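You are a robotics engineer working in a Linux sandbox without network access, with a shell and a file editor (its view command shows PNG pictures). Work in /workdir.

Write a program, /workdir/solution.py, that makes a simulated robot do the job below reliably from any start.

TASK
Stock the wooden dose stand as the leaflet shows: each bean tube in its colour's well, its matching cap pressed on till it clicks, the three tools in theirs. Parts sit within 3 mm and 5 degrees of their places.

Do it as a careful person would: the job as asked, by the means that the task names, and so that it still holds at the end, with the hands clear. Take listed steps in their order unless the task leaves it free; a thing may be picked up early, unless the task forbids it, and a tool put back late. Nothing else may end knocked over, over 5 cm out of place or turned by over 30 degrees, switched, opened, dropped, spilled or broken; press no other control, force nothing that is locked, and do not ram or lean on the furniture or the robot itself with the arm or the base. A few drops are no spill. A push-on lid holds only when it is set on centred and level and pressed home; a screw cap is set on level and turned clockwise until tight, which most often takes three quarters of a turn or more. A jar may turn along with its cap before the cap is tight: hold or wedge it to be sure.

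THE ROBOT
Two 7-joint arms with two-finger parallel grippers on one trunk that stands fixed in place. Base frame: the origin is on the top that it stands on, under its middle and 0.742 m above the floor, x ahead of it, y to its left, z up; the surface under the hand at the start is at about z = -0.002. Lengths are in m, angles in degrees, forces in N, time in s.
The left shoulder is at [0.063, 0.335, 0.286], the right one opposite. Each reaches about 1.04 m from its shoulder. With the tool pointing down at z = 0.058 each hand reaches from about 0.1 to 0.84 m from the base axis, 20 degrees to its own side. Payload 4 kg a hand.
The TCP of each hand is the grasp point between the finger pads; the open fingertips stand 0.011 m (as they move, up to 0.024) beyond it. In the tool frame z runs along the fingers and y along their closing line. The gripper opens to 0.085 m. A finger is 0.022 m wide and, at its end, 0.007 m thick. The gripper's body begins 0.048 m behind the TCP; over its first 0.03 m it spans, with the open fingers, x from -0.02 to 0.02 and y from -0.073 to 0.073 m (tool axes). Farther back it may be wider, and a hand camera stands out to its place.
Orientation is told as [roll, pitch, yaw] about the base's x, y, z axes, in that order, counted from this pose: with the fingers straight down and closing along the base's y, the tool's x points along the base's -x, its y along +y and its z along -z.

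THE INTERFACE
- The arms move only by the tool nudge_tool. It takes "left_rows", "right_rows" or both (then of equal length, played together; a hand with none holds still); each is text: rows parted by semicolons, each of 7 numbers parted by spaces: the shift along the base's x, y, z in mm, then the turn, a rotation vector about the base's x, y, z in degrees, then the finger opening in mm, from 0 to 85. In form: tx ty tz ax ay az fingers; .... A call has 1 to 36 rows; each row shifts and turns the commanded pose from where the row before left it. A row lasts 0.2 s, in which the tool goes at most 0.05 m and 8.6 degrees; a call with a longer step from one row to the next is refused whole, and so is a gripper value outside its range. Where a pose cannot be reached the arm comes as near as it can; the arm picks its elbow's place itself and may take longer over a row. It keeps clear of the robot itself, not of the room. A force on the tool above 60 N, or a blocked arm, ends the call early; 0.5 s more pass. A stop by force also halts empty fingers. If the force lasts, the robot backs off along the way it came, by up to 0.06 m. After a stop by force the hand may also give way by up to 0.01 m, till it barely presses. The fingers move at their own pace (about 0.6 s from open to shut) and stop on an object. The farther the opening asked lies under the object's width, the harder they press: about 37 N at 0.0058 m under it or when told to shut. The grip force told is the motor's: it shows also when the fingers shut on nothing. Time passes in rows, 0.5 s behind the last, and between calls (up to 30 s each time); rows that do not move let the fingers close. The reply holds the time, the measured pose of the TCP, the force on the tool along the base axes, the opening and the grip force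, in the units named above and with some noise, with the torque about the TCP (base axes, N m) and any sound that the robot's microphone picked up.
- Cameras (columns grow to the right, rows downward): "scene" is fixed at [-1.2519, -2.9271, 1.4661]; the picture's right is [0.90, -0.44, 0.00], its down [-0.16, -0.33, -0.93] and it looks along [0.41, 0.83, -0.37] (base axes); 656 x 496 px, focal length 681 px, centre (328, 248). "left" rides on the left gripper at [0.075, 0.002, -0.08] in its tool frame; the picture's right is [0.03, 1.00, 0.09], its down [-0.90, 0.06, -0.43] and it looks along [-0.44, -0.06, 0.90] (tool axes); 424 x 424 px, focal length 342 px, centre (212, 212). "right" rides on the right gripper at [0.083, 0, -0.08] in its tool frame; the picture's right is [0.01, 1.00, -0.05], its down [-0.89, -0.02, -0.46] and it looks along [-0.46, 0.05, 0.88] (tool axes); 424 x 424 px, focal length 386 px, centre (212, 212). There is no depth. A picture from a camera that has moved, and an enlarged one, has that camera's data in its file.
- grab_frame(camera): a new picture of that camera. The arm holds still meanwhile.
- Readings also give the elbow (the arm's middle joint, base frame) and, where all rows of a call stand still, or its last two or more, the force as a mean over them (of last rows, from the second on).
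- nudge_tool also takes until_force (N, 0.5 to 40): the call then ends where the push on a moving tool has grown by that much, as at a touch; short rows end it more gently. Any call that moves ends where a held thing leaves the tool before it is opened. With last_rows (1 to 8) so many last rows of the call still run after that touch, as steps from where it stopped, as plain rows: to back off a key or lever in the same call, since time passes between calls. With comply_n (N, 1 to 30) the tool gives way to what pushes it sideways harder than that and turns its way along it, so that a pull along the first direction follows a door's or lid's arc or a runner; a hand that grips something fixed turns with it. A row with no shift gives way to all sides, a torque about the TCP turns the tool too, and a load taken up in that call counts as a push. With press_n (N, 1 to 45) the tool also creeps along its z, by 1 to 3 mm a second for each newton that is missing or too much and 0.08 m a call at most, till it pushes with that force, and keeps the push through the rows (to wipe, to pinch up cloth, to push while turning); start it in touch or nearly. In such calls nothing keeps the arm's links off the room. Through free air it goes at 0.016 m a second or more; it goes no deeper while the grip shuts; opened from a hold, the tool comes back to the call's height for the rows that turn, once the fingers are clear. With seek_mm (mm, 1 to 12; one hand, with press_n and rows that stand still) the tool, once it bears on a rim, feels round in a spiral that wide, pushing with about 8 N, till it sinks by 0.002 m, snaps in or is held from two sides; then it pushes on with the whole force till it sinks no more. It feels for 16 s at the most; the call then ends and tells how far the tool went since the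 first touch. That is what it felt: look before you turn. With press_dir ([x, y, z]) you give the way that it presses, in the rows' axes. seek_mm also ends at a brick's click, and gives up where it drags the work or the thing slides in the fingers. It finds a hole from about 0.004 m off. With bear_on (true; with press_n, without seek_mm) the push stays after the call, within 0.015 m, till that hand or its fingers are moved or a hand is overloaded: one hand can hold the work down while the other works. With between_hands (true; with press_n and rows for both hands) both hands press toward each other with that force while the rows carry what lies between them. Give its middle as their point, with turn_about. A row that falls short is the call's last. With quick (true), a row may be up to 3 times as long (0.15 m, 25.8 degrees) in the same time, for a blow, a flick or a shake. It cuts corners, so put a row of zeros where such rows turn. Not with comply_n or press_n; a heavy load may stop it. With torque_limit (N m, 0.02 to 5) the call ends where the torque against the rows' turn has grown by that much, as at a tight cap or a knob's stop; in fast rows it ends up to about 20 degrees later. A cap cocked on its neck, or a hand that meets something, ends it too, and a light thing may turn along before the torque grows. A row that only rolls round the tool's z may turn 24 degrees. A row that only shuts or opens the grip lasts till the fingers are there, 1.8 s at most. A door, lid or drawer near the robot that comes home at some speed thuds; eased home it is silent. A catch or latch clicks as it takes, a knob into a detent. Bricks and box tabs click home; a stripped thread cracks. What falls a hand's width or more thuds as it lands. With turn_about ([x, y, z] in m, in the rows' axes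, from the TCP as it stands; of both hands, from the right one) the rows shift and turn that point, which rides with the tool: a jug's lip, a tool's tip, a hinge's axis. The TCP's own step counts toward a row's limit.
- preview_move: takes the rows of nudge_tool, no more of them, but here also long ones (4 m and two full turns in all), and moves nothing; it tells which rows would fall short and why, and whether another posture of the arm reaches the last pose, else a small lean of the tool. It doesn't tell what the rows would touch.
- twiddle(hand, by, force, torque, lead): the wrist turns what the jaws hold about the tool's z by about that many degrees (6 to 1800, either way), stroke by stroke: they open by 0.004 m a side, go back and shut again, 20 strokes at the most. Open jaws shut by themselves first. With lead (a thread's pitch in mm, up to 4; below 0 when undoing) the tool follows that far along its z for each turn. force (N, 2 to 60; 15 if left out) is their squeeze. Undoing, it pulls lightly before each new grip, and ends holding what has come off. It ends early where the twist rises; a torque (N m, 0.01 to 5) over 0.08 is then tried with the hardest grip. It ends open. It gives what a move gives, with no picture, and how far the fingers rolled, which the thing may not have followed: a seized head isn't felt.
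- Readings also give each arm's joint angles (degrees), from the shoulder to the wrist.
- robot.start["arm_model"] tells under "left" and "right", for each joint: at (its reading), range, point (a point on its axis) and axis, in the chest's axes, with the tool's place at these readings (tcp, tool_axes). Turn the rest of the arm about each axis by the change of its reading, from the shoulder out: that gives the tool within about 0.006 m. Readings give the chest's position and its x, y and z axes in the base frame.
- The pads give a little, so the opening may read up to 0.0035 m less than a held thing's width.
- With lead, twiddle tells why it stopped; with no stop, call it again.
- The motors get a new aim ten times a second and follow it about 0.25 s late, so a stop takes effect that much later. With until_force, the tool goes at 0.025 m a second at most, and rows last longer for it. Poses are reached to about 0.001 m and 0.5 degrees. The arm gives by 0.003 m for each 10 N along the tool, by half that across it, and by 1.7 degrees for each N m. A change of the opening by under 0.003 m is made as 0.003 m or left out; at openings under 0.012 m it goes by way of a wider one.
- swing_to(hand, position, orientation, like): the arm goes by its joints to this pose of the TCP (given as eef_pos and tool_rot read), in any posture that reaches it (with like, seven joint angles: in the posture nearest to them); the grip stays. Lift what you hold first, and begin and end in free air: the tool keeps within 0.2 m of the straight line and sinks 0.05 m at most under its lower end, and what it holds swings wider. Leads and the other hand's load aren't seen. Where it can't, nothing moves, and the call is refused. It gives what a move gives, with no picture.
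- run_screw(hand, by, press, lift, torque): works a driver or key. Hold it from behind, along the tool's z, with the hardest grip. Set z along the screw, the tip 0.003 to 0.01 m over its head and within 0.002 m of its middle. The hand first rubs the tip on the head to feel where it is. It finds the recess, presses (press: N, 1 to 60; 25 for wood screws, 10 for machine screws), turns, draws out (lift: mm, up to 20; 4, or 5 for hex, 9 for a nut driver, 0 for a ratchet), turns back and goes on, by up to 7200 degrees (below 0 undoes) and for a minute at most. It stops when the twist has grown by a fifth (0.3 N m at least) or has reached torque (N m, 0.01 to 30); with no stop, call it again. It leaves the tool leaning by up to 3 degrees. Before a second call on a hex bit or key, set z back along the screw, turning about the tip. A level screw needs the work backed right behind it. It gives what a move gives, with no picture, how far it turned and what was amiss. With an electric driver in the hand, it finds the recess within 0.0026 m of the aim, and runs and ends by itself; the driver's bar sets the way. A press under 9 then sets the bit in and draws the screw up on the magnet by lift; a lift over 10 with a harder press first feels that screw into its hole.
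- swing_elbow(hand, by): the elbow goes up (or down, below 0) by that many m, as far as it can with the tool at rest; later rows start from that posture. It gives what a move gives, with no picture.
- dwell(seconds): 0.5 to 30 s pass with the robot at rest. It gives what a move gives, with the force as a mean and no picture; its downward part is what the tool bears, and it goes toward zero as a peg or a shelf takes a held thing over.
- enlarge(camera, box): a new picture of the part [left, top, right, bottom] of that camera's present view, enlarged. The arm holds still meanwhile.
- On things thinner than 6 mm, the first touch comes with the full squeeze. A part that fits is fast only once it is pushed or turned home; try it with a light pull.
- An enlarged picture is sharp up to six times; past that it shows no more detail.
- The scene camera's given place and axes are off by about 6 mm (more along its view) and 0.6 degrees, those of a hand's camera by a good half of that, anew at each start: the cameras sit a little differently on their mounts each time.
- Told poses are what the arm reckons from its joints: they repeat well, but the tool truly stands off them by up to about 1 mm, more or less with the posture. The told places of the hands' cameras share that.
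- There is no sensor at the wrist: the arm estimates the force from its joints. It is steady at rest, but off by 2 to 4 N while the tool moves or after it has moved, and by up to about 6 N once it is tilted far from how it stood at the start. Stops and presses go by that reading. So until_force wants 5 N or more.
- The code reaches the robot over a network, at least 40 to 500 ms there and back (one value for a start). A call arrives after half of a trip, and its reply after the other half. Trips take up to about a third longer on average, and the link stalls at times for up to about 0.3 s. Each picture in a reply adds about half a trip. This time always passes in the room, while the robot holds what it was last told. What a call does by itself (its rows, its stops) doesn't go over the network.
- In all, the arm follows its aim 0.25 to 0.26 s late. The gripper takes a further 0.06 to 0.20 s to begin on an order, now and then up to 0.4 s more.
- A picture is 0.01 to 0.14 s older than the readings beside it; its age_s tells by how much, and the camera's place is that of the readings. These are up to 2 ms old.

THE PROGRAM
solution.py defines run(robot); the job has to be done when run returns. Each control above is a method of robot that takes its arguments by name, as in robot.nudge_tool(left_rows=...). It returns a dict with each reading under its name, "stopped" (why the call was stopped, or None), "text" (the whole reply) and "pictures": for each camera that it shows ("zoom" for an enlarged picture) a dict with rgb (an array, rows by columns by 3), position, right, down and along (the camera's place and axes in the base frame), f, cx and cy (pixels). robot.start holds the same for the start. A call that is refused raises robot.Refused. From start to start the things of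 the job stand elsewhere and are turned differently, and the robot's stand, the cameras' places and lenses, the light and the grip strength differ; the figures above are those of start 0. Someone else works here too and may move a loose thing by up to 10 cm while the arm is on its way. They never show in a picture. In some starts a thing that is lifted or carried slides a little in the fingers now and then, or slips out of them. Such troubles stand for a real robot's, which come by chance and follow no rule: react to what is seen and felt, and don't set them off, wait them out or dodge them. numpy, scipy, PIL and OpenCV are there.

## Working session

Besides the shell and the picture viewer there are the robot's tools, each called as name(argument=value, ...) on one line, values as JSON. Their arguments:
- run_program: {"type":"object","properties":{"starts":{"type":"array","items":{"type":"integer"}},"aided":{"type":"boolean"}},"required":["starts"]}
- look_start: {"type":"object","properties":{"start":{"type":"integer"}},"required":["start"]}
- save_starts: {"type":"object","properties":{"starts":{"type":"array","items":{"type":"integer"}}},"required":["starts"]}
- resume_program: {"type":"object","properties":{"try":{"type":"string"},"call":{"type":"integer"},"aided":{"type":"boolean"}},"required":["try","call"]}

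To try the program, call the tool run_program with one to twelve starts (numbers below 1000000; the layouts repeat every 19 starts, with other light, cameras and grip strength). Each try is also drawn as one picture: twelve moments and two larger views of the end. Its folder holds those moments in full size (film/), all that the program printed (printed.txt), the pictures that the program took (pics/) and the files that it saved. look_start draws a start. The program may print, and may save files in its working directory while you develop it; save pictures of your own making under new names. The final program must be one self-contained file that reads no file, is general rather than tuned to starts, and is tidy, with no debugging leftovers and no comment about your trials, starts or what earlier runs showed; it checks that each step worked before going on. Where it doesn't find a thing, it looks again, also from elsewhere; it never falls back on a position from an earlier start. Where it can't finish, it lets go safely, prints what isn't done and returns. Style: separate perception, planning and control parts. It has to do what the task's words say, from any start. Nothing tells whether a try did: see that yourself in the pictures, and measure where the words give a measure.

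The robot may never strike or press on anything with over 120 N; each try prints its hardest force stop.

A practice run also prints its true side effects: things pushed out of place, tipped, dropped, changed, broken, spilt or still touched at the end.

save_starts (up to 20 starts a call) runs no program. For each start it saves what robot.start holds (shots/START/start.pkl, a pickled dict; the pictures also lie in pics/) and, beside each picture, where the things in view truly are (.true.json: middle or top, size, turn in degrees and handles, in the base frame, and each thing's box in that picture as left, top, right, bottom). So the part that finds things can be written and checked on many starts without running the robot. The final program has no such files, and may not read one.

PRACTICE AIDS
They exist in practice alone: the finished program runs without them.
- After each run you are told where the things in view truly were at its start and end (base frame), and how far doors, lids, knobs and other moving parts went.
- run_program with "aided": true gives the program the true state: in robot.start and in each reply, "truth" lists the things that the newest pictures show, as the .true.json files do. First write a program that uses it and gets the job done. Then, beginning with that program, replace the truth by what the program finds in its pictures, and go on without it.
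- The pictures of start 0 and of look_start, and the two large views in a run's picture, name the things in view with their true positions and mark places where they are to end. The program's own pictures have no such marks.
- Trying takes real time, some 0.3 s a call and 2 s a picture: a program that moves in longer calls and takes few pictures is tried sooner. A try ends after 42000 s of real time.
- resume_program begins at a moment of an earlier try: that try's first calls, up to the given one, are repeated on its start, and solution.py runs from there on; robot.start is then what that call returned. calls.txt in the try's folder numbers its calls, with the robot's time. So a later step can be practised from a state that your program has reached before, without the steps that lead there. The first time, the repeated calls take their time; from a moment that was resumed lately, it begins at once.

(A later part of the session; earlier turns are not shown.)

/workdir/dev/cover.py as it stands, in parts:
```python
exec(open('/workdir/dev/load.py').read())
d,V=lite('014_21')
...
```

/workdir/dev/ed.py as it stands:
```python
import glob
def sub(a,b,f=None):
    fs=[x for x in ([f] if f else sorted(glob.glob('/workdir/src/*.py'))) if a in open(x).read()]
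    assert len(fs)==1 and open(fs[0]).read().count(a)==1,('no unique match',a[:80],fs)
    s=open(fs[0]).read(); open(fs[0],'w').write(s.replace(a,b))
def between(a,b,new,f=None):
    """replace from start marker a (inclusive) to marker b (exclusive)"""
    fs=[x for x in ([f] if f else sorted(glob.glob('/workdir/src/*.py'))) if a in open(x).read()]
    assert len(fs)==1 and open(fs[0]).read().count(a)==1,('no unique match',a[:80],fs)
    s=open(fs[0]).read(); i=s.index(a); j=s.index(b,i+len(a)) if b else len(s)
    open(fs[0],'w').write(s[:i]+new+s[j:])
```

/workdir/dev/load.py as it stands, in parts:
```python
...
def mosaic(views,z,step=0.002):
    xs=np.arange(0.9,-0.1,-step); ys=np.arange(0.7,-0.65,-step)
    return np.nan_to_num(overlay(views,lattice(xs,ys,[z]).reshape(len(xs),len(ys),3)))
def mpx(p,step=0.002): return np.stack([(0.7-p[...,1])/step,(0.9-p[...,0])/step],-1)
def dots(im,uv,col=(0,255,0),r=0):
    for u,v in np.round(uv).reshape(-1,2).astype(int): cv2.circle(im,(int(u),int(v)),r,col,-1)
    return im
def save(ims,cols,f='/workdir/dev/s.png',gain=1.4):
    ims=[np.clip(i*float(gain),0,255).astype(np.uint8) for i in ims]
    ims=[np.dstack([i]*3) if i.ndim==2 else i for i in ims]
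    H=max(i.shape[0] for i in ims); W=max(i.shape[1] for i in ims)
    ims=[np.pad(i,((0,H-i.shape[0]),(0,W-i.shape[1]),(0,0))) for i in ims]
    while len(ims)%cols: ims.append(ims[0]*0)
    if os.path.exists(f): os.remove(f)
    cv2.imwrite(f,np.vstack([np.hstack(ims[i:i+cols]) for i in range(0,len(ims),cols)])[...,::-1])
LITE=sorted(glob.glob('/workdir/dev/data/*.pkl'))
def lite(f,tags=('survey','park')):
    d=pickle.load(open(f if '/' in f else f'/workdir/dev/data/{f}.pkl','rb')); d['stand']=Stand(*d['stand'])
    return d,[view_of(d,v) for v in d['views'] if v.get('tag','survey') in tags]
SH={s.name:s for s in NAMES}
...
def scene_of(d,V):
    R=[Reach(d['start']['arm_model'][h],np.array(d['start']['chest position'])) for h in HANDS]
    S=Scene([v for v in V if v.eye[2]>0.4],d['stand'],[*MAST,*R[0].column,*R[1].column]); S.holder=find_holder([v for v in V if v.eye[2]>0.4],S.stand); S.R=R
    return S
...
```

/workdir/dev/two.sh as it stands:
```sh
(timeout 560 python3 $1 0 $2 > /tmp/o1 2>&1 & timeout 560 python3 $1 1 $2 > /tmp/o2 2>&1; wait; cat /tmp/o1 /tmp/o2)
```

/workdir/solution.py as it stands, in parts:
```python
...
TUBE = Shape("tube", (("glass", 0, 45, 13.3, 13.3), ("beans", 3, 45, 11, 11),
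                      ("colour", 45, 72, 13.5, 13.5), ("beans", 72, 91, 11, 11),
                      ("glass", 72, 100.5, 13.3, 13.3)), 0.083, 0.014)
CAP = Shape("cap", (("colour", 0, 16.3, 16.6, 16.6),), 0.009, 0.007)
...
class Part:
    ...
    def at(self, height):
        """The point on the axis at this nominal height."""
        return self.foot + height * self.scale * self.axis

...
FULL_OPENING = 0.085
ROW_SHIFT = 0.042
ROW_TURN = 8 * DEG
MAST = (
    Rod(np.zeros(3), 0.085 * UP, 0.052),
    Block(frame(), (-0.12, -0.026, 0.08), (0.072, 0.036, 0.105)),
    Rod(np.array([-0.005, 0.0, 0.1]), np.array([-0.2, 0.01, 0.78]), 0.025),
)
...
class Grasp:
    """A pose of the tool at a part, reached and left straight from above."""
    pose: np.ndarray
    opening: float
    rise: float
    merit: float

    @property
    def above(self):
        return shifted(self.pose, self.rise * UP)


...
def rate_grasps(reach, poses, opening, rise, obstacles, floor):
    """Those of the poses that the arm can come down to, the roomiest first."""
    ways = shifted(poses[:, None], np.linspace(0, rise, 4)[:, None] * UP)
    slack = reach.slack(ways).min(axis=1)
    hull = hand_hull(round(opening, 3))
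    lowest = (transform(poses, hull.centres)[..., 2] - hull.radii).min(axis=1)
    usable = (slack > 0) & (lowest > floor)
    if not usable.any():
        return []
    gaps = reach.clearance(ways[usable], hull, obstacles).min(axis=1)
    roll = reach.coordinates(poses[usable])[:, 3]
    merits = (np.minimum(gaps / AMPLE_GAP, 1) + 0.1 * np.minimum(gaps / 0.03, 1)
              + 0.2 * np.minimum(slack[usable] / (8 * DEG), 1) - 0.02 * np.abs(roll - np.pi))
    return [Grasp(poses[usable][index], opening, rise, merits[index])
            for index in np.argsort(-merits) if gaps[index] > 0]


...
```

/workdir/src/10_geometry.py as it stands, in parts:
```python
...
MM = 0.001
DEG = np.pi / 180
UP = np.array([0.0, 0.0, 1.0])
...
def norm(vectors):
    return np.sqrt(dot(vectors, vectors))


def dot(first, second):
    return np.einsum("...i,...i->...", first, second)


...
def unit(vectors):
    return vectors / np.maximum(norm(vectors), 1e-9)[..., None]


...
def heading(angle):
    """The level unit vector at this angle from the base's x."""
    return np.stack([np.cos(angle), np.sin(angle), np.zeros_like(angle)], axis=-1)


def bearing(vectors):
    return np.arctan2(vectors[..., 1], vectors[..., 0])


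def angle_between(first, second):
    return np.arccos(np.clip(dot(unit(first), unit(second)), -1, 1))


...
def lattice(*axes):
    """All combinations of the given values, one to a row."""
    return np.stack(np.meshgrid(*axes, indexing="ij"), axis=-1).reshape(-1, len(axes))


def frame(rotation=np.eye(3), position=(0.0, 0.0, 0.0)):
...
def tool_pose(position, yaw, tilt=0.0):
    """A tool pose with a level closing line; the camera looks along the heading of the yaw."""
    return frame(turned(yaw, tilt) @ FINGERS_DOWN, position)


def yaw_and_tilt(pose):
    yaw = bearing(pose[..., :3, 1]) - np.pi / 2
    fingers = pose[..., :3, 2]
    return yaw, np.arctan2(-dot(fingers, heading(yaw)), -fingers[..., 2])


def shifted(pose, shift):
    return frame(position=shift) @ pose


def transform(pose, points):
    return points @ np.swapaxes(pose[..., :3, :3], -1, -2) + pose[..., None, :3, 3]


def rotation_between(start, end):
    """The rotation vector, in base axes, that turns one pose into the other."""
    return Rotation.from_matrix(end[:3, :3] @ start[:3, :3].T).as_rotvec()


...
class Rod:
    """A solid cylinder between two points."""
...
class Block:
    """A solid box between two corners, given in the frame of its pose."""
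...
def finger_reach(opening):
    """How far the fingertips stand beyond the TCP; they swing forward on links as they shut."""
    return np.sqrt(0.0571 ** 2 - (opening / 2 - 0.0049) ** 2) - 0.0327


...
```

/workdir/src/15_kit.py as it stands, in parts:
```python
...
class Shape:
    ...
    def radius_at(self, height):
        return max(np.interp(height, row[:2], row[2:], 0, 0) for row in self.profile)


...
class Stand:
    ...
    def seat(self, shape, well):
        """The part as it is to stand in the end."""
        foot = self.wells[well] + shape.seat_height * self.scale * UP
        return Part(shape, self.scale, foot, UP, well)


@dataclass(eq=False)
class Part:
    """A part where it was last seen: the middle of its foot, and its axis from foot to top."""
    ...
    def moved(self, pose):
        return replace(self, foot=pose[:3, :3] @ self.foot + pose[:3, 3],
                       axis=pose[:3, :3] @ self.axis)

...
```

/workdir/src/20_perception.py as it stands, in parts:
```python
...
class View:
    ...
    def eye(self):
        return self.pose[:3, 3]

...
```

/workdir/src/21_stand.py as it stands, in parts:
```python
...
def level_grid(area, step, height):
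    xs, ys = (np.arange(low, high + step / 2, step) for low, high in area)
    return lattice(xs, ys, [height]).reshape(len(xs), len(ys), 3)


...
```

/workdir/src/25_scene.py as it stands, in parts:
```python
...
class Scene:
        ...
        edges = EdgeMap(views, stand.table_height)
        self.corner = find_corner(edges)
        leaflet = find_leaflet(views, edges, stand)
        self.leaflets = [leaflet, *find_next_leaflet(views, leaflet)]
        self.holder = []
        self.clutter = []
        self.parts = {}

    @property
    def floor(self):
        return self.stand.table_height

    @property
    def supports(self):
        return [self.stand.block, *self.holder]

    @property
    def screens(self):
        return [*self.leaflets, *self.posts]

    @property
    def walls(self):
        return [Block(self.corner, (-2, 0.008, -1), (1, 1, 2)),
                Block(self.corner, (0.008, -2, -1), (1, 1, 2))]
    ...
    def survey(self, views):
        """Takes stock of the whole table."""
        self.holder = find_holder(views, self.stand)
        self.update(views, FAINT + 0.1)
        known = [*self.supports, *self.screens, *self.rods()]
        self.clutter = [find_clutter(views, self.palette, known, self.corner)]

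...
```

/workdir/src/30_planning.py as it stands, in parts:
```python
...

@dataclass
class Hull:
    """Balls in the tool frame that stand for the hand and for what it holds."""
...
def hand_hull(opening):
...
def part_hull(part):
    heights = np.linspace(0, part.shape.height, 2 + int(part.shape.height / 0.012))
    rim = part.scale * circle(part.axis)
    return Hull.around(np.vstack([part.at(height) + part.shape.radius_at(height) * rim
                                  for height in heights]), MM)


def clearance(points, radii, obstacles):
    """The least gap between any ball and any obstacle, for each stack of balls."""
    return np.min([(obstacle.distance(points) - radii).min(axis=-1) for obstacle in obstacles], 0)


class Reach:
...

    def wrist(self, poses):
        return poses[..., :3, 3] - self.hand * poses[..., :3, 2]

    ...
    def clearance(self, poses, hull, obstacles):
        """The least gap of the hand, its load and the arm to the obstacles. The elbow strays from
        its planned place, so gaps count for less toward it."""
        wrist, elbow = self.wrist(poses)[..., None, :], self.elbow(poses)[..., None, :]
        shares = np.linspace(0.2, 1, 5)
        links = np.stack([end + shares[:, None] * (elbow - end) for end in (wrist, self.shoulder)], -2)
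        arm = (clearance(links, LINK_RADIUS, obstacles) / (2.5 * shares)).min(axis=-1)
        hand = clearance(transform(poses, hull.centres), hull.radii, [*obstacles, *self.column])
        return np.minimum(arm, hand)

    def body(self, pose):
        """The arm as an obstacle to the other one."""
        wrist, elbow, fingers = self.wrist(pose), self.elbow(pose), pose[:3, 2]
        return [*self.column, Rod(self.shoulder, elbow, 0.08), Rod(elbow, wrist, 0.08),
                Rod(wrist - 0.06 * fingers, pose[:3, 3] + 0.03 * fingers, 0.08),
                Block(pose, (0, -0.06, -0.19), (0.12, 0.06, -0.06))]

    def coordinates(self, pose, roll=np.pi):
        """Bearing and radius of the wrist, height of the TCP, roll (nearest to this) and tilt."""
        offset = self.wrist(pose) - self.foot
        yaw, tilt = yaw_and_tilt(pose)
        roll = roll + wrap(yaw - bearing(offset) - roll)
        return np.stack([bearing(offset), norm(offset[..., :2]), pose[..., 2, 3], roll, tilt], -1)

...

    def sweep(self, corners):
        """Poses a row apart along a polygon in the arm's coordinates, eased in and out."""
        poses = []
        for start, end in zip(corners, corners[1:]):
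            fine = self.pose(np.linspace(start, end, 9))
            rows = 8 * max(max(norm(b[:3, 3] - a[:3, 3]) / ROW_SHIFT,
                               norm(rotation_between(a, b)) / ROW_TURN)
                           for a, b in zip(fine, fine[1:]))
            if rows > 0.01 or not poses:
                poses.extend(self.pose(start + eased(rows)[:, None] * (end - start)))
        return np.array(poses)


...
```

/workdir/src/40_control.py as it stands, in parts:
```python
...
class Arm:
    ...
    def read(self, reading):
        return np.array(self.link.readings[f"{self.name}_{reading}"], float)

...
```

```bash
cd /workdir && python3 - <<'E'
exec(open('dev/ed.py').read())
sub('@dataclass\nclass Rod:','@dataclass(eq=False)\nclass Rod:')
sub('@dataclass\nclass Block:','@dataclass(eq=False)\nclass Block:')
sub('''        arm = (clearance(links, LINK_RADIUS, obstacles) / (2.5 * shares)).min(axis=-1)
        hand = clearance(transform(poses, hull.centres), hull.radii, [*obstacles, *self.column])
        return np.minimum(arm, hand)
''','''        foreign = [obstacle for obstacle in obstacles if obstacle not in self.column]
        arm = (clearance(links, LINK_RADIUS, foreign) / (2.5 * shares)).min(axis=-1)
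        return np.minimum(arm, clearance(transform(poses, hull.centres), hull.radii, obstacles))
''')
between('    def sweep(self, corners):',None,'''    def sweep(self, corners, pace=1.0):
        """Poses a row apart along a polygon in the arm's coordinates, eased in and out."""
        poses = []
        for start, end in zip(corners, corners[1:]):
            fine = self.pose(np.linspace(start, end, 9))
            rows = 8 * max(max(norm(b[:3, 3] - a[:3, 3]) / ROW_SHIFT,
                               norm(rotation_between(a, b)) / ROW_TURN)
                           for a, b in zip(fine, fine[1:]))
            if rows > 0.01 or not poses:
                poses.extend(self.pose(start + eased(rows / pace)[:, None] * (end - start)))
        return np.array(poses)


def eased(rows):
    """Shares of a way that is so many full rows long, with a half step at either end."""
    steps = np.r_[0.5, np.ones(max(int(np.ceil(rows)) - 1, 0)), 0.5]
    return np.cumsum(steps) / steps.sum()


''')
sub('''    def wrist(self, poses):''','''    def station(self, direction, radius, height, roll, tilt):
        """The coordinates of a station that is given for the left arm, with angles in degrees."""
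        side = np.sign(self.foot[1])
        return np.array([side * direction * DEG, radius, height,
                         np.pi + side * (roll - 180) * DEG, tilt * DEG])

    def wrist(self, poses):''')
sub('''    @property
    def rod(self):
        return Rod(self.foot, self.top, self.radius)
''','''    @property
    def rod(self):
        return Rod(self.foot, self.top, self.radius)

    @property
    def on_end(self):
        return abs(self.axis[2]) > np.cos(7 * DEG)
''')
E
cat > src/31_transfer.py <<'E'
YAWS = np.arange(0, 360, 6) * DEG
TILTS = np.array([0, -12, 12, -24, 24, -36, 36, -45, 45, -55, 55]) * DEG
STEEPEST_TILT = 56 * DEG
MARGINS = (9 * MM, 4 * MM)
RELEASE_MARGIN = 4 * MM
AMPLE_GAP = 10 * MM
ROLL_STROKE = 18 * MM


@dataclass
class Contact:
    """A pose of the tool at a part, reached and left straight from above."""
    pose: np.ndarray
    opening: float
    rise: float
    merit: float

    @property
    def above(self):
        return shifted(self.pose, self.rise * UP)


def best_first(contacts):
    return sorted(contacts, key=lambda contact: -contact.merit)


def heights(hull, poses=np.eye(4)):
    return transform(poses, hull.centres)[..., 2]


def pinch_poses(part, height, yaws, tilt):
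    """Tool poses that pinch a part at this height, with the fingertips off what it rests on."""
    rotations = tool_pose(part.foot, yaws, tilt)[..., :3, :3]
    tips = part.at(height) + part.shape.grip_depth * rotations[..., 2]
    ground = heights(part_hull(part)).min()
    tips[..., 2] = np.maximum(tips[..., 2], ground + 2 * MM + 0.011 * abs(np.sin(tilt)))
    return frame(rotations, tips - finger_reach(2 * part.radius) * rotations[..., 2])


def pinched(part, tool):
    """The part in the tool frame, once the pads have centred and squared it."""
    load = part.moved(np.linalg.inv(tool))
    return replace(load, foot=load.foot * (1, 0, 1), axis=unit(load.axis * (1, 0, 1)))


def righting(load):
    """The tool's tilt that rights a load as far as it can, and the quarter turns that are left."""
    tilt = np.arctan2(load.axis[0], -load.axis[2])
    turns = np.ceil(max(abs(tilt) - STEEPEST_TILT, 0) / (np.pi / 2))
    return tilt - np.sign(tilt) * turns * np.pi / 2, turns


def setting_poses(load, foot, yaws):
    """The tool poses that right a load and bring its foot to this point."""
    rotations = tool_pose(foot, yaws, righting(load)[0])[..., :3, :3]
    return frame(rotations, foot - rotations @ load.foot)


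class Planner:
    """Plans the moves of one arm among the obstacles."""

    def __init__(self, reach, obstacles, floor):
        self.reach = reach
        self.obstacles = obstacles
        self.floor = floor

    def route(self, start, goal, hull):
        """The corners of a clear way between two sets of arm coordinates, or None."""
        reach = self.reach
        obstacles = [*self.obstacles, Block(frame(), (-2, -2, -1), (2, 2, self.floor))]
        ends = reach.pose(np.array([start, goal]))
        end_gaps = reach.clearance(ends, hull, obstacles)
        least_slack = min(0.0, reach.slack(ends).min() - 2 * DEG)

        def are_free(poses):
            away = norm(poses[:, None, :2, 3] - ends[:, :2, 3])
            wanted = np.minimum((end_gaps - MM + 0.12 * away).min(axis=1), 12 * MM)
            return np.all(reach.clearance(poses, hull, obstacles) >= wanted)

        def is_free(*corners):
            poses = reach.sweep(corners, 0.5)
            return reach.slack(poses).min() >= least_slack and are_free(poses[::5]) and are_free(poses)

        for height in min(max(start[2], goal[2]), 0.22) + np.arange(0, 0.16, 0.025):
            raised = [np.r_[end[:2], max(end[2], height), end[3:]] for end in (start, goal)]
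            if is_free(start, *raised, goal):
                return [start, *raised, goal]
        return detour(start, goal, is_free)

    def rate(self, poses, opening, rise):
        """Those of the poses that the arm can come down to, the roomiest first."""
        ways = shifted(poses[:, None], np.linspace(0, rise, 4)[:, None] * UP)
        slack = self.reach.slack(ways).min(axis=1)
        hull = hand_hull(round(opening, 3))
        usable = (slack > 0) & (heights(hull, poses).min(axis=1) > self.floor + MM)
        if not usable.any():
            return []
        gaps = self.reach.clearance(ways[usable], hull, self.obstacles).min(axis=1)
        roll = self.reach.coordinates(poses[usable])[:, 3]
        merits = (np.minimum(gaps / AMPLE_GAP, 1) + 0.1 * np.minimum(gaps / 0.03, 1)
                  + 0.2 * np.minimum(slack[usable] / (8 * DEG), 1) - 0.02 * np.abs(roll - np.pi))
        return best_first(Contact(pose, opening, rise, merit)
                          for pose, merit, gap in zip(poses[usable], merits, gaps) if gap > 0)

    def picks(self, part, seat, choice=0.1):
        """Ways to take a part: first those that are roomy and lead to its seat most directly,
        then some that are worse by up to the choice."""
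        shape, top = part.shape, heights(part_hull(part)).max()
        sides = [YAWS] if part.on_end else bearing(part.axis) + np.array([[0.0], [np.pi]])
        places = [(shape.grip_height, 0.0)]
        if not part.on_end and shape.height > 4 * shape.radius:
            places.append((shape.height / 2, 0.5))
        picks = []
        for (height, cost), tilt, yaws, margin in itertools.product(places, TILTS, sides, MARGINS):
            poses = pinch_poses(part, height, yaws, tilt)
            load = pinched(part, poses[0])
            next_tilt, turns = righting(load)
            cost += 0.6 * max(abs(tilt), abs(next_tilt)) + 0.4 * (margin < MARGINS[0]) + turns
            if picks and picks[0].merit > 1.1 + choice - cost:
                continue
            rise = top - heights(hand_hull(0.0), poses[0]).min() + 0.025
            rated = self.rate(poses, 2 * (part.radius + margin), rise)
            if rated and not turns and not self.settings(load, seat):
                cost += 0.5
            picks = best_first([*picks, *(replace(pick, merit=pick.merit - cost)
                                          for pick in rated[:15:5])])
        return picks

    def settings(self, load, seat):
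        """Ways to put a load into its seat, the best first."""
        if righting(load)[1]:
            return []
        return self.rate(setting_poses(load, seat.foot, YAWS), 2 * (load.radius + RELEASE_MARGIN),
                         load.shape.seat_depth + 0.012)

    def layovers(self, load, seat):
        """Ways to put a load down on a free spot of the table, where it can be taken anew."""
        spots = level_grid(((0.15, 0.55), (-0.4, 0.4)), 0.02, self.floor).reshape(-1, 3)
        room = np.minimum(clearance(spots[:, None] + 0.02 * UP, 0, self.obstacles), 0.11)
        room -= 0.1 * np.abs(norm(spots - self.reach.foot) - 0.35)
        trial = setting_poses(load, np.zeros(3), 0.0)
        sink = min(heights(part_hull(load), trial).min(), heights(hand_hull(0.0), trial).min() - 2 * MM)
        layovers = []
        for _ in range(4):
            spot = spots[room.argmax()]
            room[norm(spots - spot) < 0.1] = -1
            poses = setting_poses(load, spot + (0, 0, -sink), YAWS[::3])
            poses[:, :2, 3] -= (poses[:, :3, :3] @ (load.middle - load.foot))[:, :2]
            for way in self.rate(poses, 2 * (load.radius + RELEASE_MARGIN), 0.03)[::2]:
                part = load.moved(way.pose)
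                if clearance(part_hull(part).centres, AMPLE_GAP, self.obstacles) > 0:
                    onward = [pick.merit for pick in self.picks(part, seat)]
                    layovers.append(replace(way, merit=way.merit + max(onward, default=-3)))
                    if part.on_end:
                        break
        return best_first(layovers)

    def drags(self, part, seat):
        """The stroke of a fingertip that draws a wedged part toward where it can be taken, and
        ways to press on the part for it."""
        hull = part_hull(part)
        gap = min(clearance(hull.centres, 0, self.obstacles), MM)
        ways = heading(bearing(part.axis) + np.array([90, 270, 0, 180, 45, 135, 225, 315]) * DEG)
        ways = ways if part.on_end else ways[:4]
        for length in np.arange(0.015, 0.2, 0.015):
            ways = [way for way in ways
                    if clearance(hull.centres + length * way, 0, self.obstacles) > gap - 2 * MM]
            for way in ways:
                if self.picks(replace(part, foot=part.foot + length * way), seat):
                    rolls = not part.on_end and abs(dot(way, part.axis)) < 0.5
                    return way * (ROLL_STROKE if rolls else length), self.presses(part, way)
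        return None, []

    def presses(self, part, way):
        """Ways to set the shut fingertips on top of a part, the best first."""
        section = part.scale * part.shape.radius_at(part.shape.height / 2)
        point = part.middle + UP * (norm(part.top - part.middle) if part.on_end
                                    else section / norm(part.axis[:2]))
        presses = []
        for tilt in TILTS[:7]:
            poses = tool_pose(point - 4 * MM * way * bool(tilt), bearing(way) + YAWS[::5], tilt)
            poses = poses @ frame(position=(0.011 * np.sign(tilt), 0, -finger_reach(0)))
            presses += [replace(press, merit=press.merit - 2 * abs(tilt)
                                + abs(dot(press.pose[:3, 0], way)))
                        for press in self.rate(poses, 0.0, 0.02)]
        return best_first(presses)

    def lookouts(self, point, mount, distance):
        """Poses from which the camera sees a point from different sides, in the order of their roll."""
        yaws, tilts = lattice(YAWS[::3], TILTS[:5]).T
        poses = tool_pose(point, yaws, tilts) @ frame(position=-mount[:3, 3] - distance * mount[:3, 2])
        gaps = self.reach.clearance(poses, hand_hull(FULL_OPENING), self.obstacles)
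        sights = (poses @ mount)[:, :3, 2]
        usable = (gaps > 0.015) & (self.reach.slack(poses) > 3 * DEG) & (sights[:, 2] < -0.75)
        poses, sights = poses[usable], sights[usable]
        chosen, apart = [], 1 - sights[:, 2]
        while len(chosen) < 4 and apart.max(initial=0) > 10 * DEG:
            chosen.append(poses[apart.argmax()])
            apart = np.minimum(apart, angle_between(sights, sights[apart.argmax()]))
        return sorted(chosen, key=lambda pose: self.reach.coordinates(pose)[3])


def detour(start, goal, is_free):
    """Grows random ways from both ends till two of them meet; the corners that are needed."""
    random = np.random.default_rng(0)
    outward, inward = [[start]], [[goal]]
    for attempt in range(300):
        ways, others = (outward, inward) if attempt % 2 else (inward, outward)
        way = ways[random.integers(len(ways))]
        step = random.normal((0, 0, 0.05, 0, 0), (20 * DEG, 0.08, 0.05, 30 * DEG, 10 * DEG))
        corner = way[-1] + random.uniform(0.2, 1) * (step + 0.3 * (others[0][0] - way[-1]))
        if not is_free(way[-1], corner):
            continue
        ways.append([*way, corner])
        for other in others[:1] + others[1:][-3:]:
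            if is_free(corner, other[-1]):
                corners = ways[-1] + other[::-1] if ways is outward else other + ways[-1][::-1]
                for index in range(len(corners) - 2, 0, -1):
                    if is_free(corners[index - 1], corners[index + 1]):
                        del corners[index]
                return corners
    return None


E
cat > dev/plan2.py <<'E'
exec(open('/workdir/dev/load.py').read())
PARK=(-16,.30,.65,180,40)
for f in LITE[int(sys.argv[1])::2]:
    c=f.replace('/data/','/cache/'); d,V=lite(f)
    if os.path.exists(c):
        S=pickle.load(open(c,'rb'))
        S.parts={(SH[k[0].name],k[1]):replace(p,shape=SH[k[0].name]) for k,p in S.parts.items()}
    else: S=scene_of(d,V); S.survey(V); pickle.dump(S,open(c,'wb'))
    print(f[-10:],flush=True); at=[r.station(*PARK) for r in S.R]; T=time.time()
    P=lambda i,*but:Planner(S.R[i],[*S.obstacles(*but),*S.R[1-i].body(S.R[1-i].pose(S.R[1-i].station(*PARK)))],S.floor)
    act=0
    for step in STEPS:
        part=S.parts[step]; seat=S.stand.seat(*step); t0=time.time()
        opts=sorted([(g.merit+0.25*(i==act),i,g) for i in (0,1) for g in P(i,step).picks(part,seat)],key=lambda o:-o[0]); t1=time.time()
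        if not opts: print('  NO PICK',step[0].name,step[1],part.foot); S.parts[step]=seat; continue
        m,i,g=opts[0]; R=S.R[i]
        if i!=act: at[i]=R.station(*PARK)
        sw=i!=act; act=i; r1=P(i).route(at[i],R.coordinates(g.above),hand_hull(round(g.opening,3))); load=pinched(part,g.pose)
        ss=P(i,step,(TUBE,step[1])).settings(load,seat); r2=None
        if ss: r2=P(i,step).route(R.coordinates(g.above),R.coordinates(ss[0].above),hand_hull(round(2*part.radius,3))+part_hull(load)); at[i]=R.coordinates(shifted(ss[0].pose,0.06*UP))
        if g.merit<0.7 or not ss or ss[0].merit<0.7 or r1 is None or r2 is None or time.time()-t0>6:
            print('  ',step[0].name,step[1],part.foot[:2].round(2),'LR'[i],'m %.2f'%g.merit,np.round(np.array(yaw_and_tilt(g.pose))/DEG),'set %.2f'%(ss[0].merit if ss else -9),r1 and len(r1),r2 and len(r2),'%.1f+%.1fs'%(t1-t0,time.time()-t1))
        S.parts[step]=seat
    print('  total %.0f'%(time.time()-T))
E
mkdir -p dev/cache; sh dev/two.sh dev/plan2.py
```

```text
/009_0.pkl
  total 10
009_12.pkl
  total 13
009_16.pkl
   tube 3 [0.21 0.36] R m 0.37 [-228.  -12.] set 1.26 2 4 2.4+0.2s
  total 14
/009_5.pkl
  total 11
/013_0.pkl
  total 12
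014_21.pkl
  total 14
014_32.pkl
  total 10
014_34.pkl
   cap 0 [ 0.37 -0.03] L m 0.67 [-228.  -12.] set 1.29 4 4 3.2+0.1s
  total 14
009_11.pkl
  total 10
009_14.pkl
  total 13
/009_4.pkl
  total 10
/009_6.pkl
  total 10
014_20.pkl
  total 11
014_28.pkl
  total 14
014_33.pkl
  total 14
```

```bash
cd /workdir && cat >> dev/load.py <<'E'
def cached(name):
    S=pickle.load(open(f'/workdir/dev/cache/{name}.pkl','rb'))
    S.parts={(SH[k[0].name],k[1]):replace(p,shape=SH[k[0].name]) for k,p in S.parts.items()}
    return S
def planner_of(S,i,*but):
    return Planner(S.R[i],[*S.obstacles(*but),*S.R[1-i].body(S.R[1-i].pose(S.R[1-i].station(-16,.30,.65,180,40)))],S.floor)
E
cat > /tmp/t.py <<'E'
exec(open('/workdir/dev/load.py').read())
ims=[]
for n,step in (('009_16',(TUBE,3)),('014_34',(CAP,0))):
    S=cached(n); d,V=lite(n)
    for s in STEPS[:STEPS.index(step)]: S.parts[s]=S.stand.seat(*s)
    for i in (0,1):
        P=planner_of(S,i,step); G=P.picks(S.parts[step],S.stand.seat(*step))
        if G:
            g=G[0]; h=hand_hull(round(g.opening,3)); print(n,i,g.merit,g.opening,np.round(np.array(yaw_and_tilt(g.pose))/DEG),[(k,type(o).__name__,round(float(S.R[i].clearance(g.pose,h,[o,MAST[0]])),4)) for k,o in enumerate(P.obstacles) if S.R[i].clearance(g.pose,h,[o,MAST[0]])<0.012])
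    m=mosaic([v for v in V if v.eye[2]>0.4],S.floor)*1.3; dots(m,mpx(S.clutter[0].tree.data),(255,0,0),1); dots(m,mpx(S.parts[step].foot),(0,255,0),3); ims.append(m)
save(ims,2,gain=1)
E
python3 /tmp/t.py
```

```text
009_16 0 0.020478914224091926 0.045754511681076984 [-210.  -24.] [(13, 'Block', 0.0015), (27, 'Rod', 0.0041)]
009_16 1 0.3693691881610923 0.045754511681076984 [-228.  -12.] [(13, 'Block', 0.0075), (27, 'Rod', 0.0033)]
014_34 0 0.6687464931153736 0.0511134818524556 [-228.  -12.] [(0, 'Block', 0.0058), (2, 'Block', 0.0095), (31, 'Rod', 0.012)]
014_34 1 0.8210937943111586 0.0511134818524556 [-42.  24.] [(0, 'Block', 0.0088), (31, 'Rod', 0.0092)]
```

View /workdir/dev/s.png

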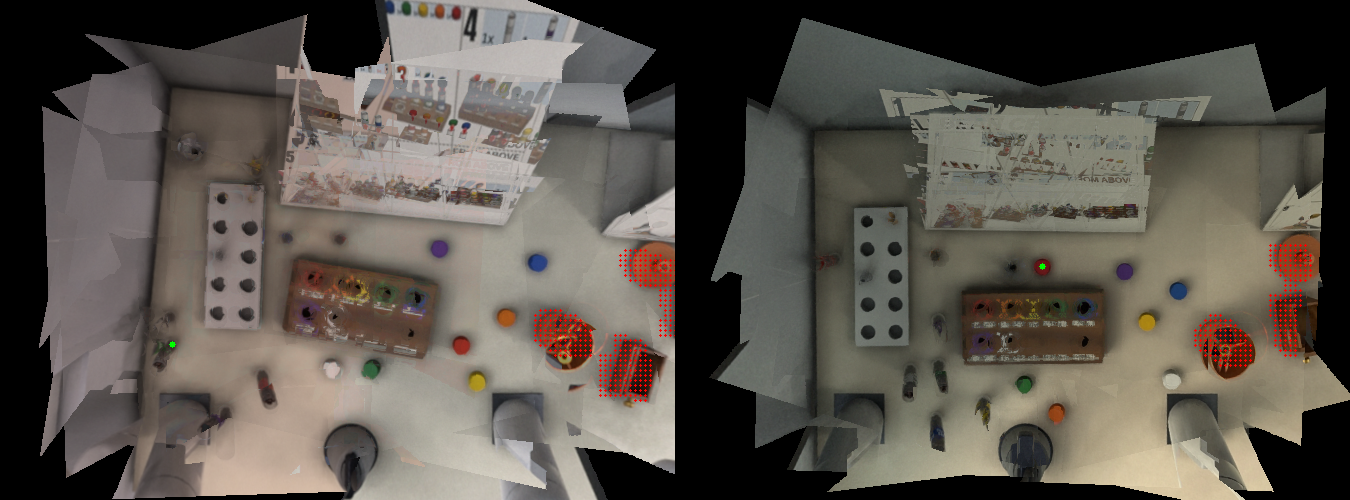

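```bash
cd /workdir && grep -ho "heard[^'\"]*" runs/014_*/log.txt runs/013_*/log.txt | sort | uniq -c; grep -A12 "== cap 2" runs/014_start20/log.txt | sed 's/\["[a-z]* joints allow[^"]*"//' | cut -c1-170; grep -A18 "== cap 3" runs/014_start28/log.txt | tail -9 | sed 's/\["[a-z]* joints allow[^"]*"//' | cut -c1-130; grep -h -A12 -E "== (mister|brush|funnel)" runs/014_*/log.txt | grep -E "==|foot z|END" | tr '\n' ' ' | sed 's/==/\n/g' | cut -c1-140
```

```text
     54 heard: snap
      1 heard: thud
== cap 2 [ 0.21  -0.054 -0.004]
   grasp [-162.   -0.] 1.0987691934533645 0.08835697174072266
   route 17 zmax 0.168 elbow 0.013
   down 407.3 [ 0.2095 -0.0545  0.0207] F [-0.3 -0.5  2.6] w 0.0509 0.0 None ]
     {'name': 'tube cap', 'centre': [0.21, -0.054, 0.004], 'size': [0.032, 0.032, 0.016], 'yaw': 39.0, 'tilt': 0, 'foot_top_z': [-0.004, 0.012]}
   grip 409.7 [ 0.2095 -0.0544  0.0208] F [-0.3 -0.4  2.6] w 0.0323 30.4 None ]
   lift 410.9 [ 0.2094 -0.0545  0.0709] F [ 0.6 -1.  -0.1] w 0.0323 30.8 None ]
   set [-90.   -0.2] 1.2682801267472863
   route 17 zmax 0.167 elbow 0.048
   in hand err [-0.3741 -0.6403  0.1535] 0
   tube off [-0.1489 -0.0871] 0
   insert 419.2 [0.3757 0.023  0.1222] F [-1.4 -2.6  2.7] w 0.0323 30.6 stopped in row 10 (right hand): the force on the tool changed by as much as was asked; the command
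   foot z 101.71870204097227
   tube off [0.4476 0.2214] 0
   insert 483.7 [ 0.3241 -0.051   0.1195] F [0.4 0.8 1.6] w 0.0325 38.5 stopped in row 10 (right hand): the force on the tool chan
   foot z 102.76559608070554
   push 485.3 [ 0.3242 -0.0511  0.1195] F [-1.8  1.6  2.4] w 0.0325 38.8 stopped in row 5 (right hand): the force on the tool chan
   tip 494.4 [ 0.3232 -0.0512  0.1345] F [-1.2  0.1  2. ] w 0.0 29.0 stopped in row 9 (right hand): the force on the tool changed 
   press 498.6 [ 0.3241 -0.0503  0.133 ] F [-0.5 -2.5 26. ] w 0.0 28.8 None , 'heard: snap']
   END [0.4476 1.2214] 0 [101.9667 117.9667] None
== cap 4 [ 0.405 -0.169 -0.007]
   grasp [-180.   -0.] 1.2880910325563826 0.09334158897399902

 funnel 9 [ 0.475  0.161 -0.004]    foot z 39.32124654023295 
 brush 8 [0.487 0.256 0.002]    foot z 14.522084652798007    END [-0.7485  0.2263] 0 [ 14.3206 118.3206] None 
 mister 7 [0.398 0.331 0.002]    foot z 14.321295869064992    END [-0.6093  0.0741] 0 [14.3206 92.3206] None 
 funnel 9 [ 0.172  0.312 -0.006] 
 brush 8 [0.442 0.217 0.   ]    foot z 15.218680704776299    END [0.0313 0.8189] 0 [ 14.6187 124.6187] None 
 mister 7 [0.328 0.266 0.   ]    foot z 15.317169941359891    END [-0.9541  0.5088] 0 [14.6187 98.6187] None 
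 funnel 9 [ 0.192  0.368 -0.003]    foot z 24.12611559505966 
 brush 8 [0.492 0.327 0.002] 
 funnel 9 [ 0.14   0.225 -0.007]    foot z 45.290937705986565 
 brush 8 [ 0.449  0.256 -0.002]    foot z 14.866277762470327    END [0.7607 1.0238] 0 [ 14.9667 118.9667] None 
 mister 7 [ 0.338  0.296 -0.002]    foot z 40.56432264265661    END [0.1811 0.2034] 0 [14.9667 93.9667] None 
 funnel 9 [ 0.515  0.282 -0.003]    foot z 23.660027388795406 
 brush 8 [0.473 0.219 0.003]    foot z 14.158693826591927    END [0.3352 0.9374] 0 [ 14.9593 119.9593] None 
 mister 7 [0.368 0.275 0.003]    foot z 14.558319403965923    END [0.1311 0.689 ] 0 [14.9593 94.9593] None 
 funnel 9 [ 0.495  0.051 -0.002]    foot z 24.827875022339505 
 brush 8 [0.551 0.188 0.004]    foot z 15.129179654842721    END [ 0.279  -0.0611] 0 [ 14.5278 123.5278] None 
 mister 7 [0.447 0.252 0.004] 
 funnel 9 [0.366 0.029 0.   ]    foot z 24.183959080882605 
 brush 8 [0.457 0.26  0.006] 
 mister 7 [0.351 0.312 0.006]    foot z 14.983018357983525    END [0.6691 0.2181] 0 [14.5833 94.5833] None 
 funnel 9 [ 0.592  0.308 -0.005]    foot z 24.550818476683105 
 brush 8 [0.499 0.201 0.001]    foot z 14.653019480902696    END [-0.5258 -0.1465] 0 [ 14.9514 124.9514] None 
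 mister 7 [0.39  0.26  0.001]    foot z 14.751237444283472    END [-0.0184  0.5591] 0 [14.9514 97.9514] None 
```

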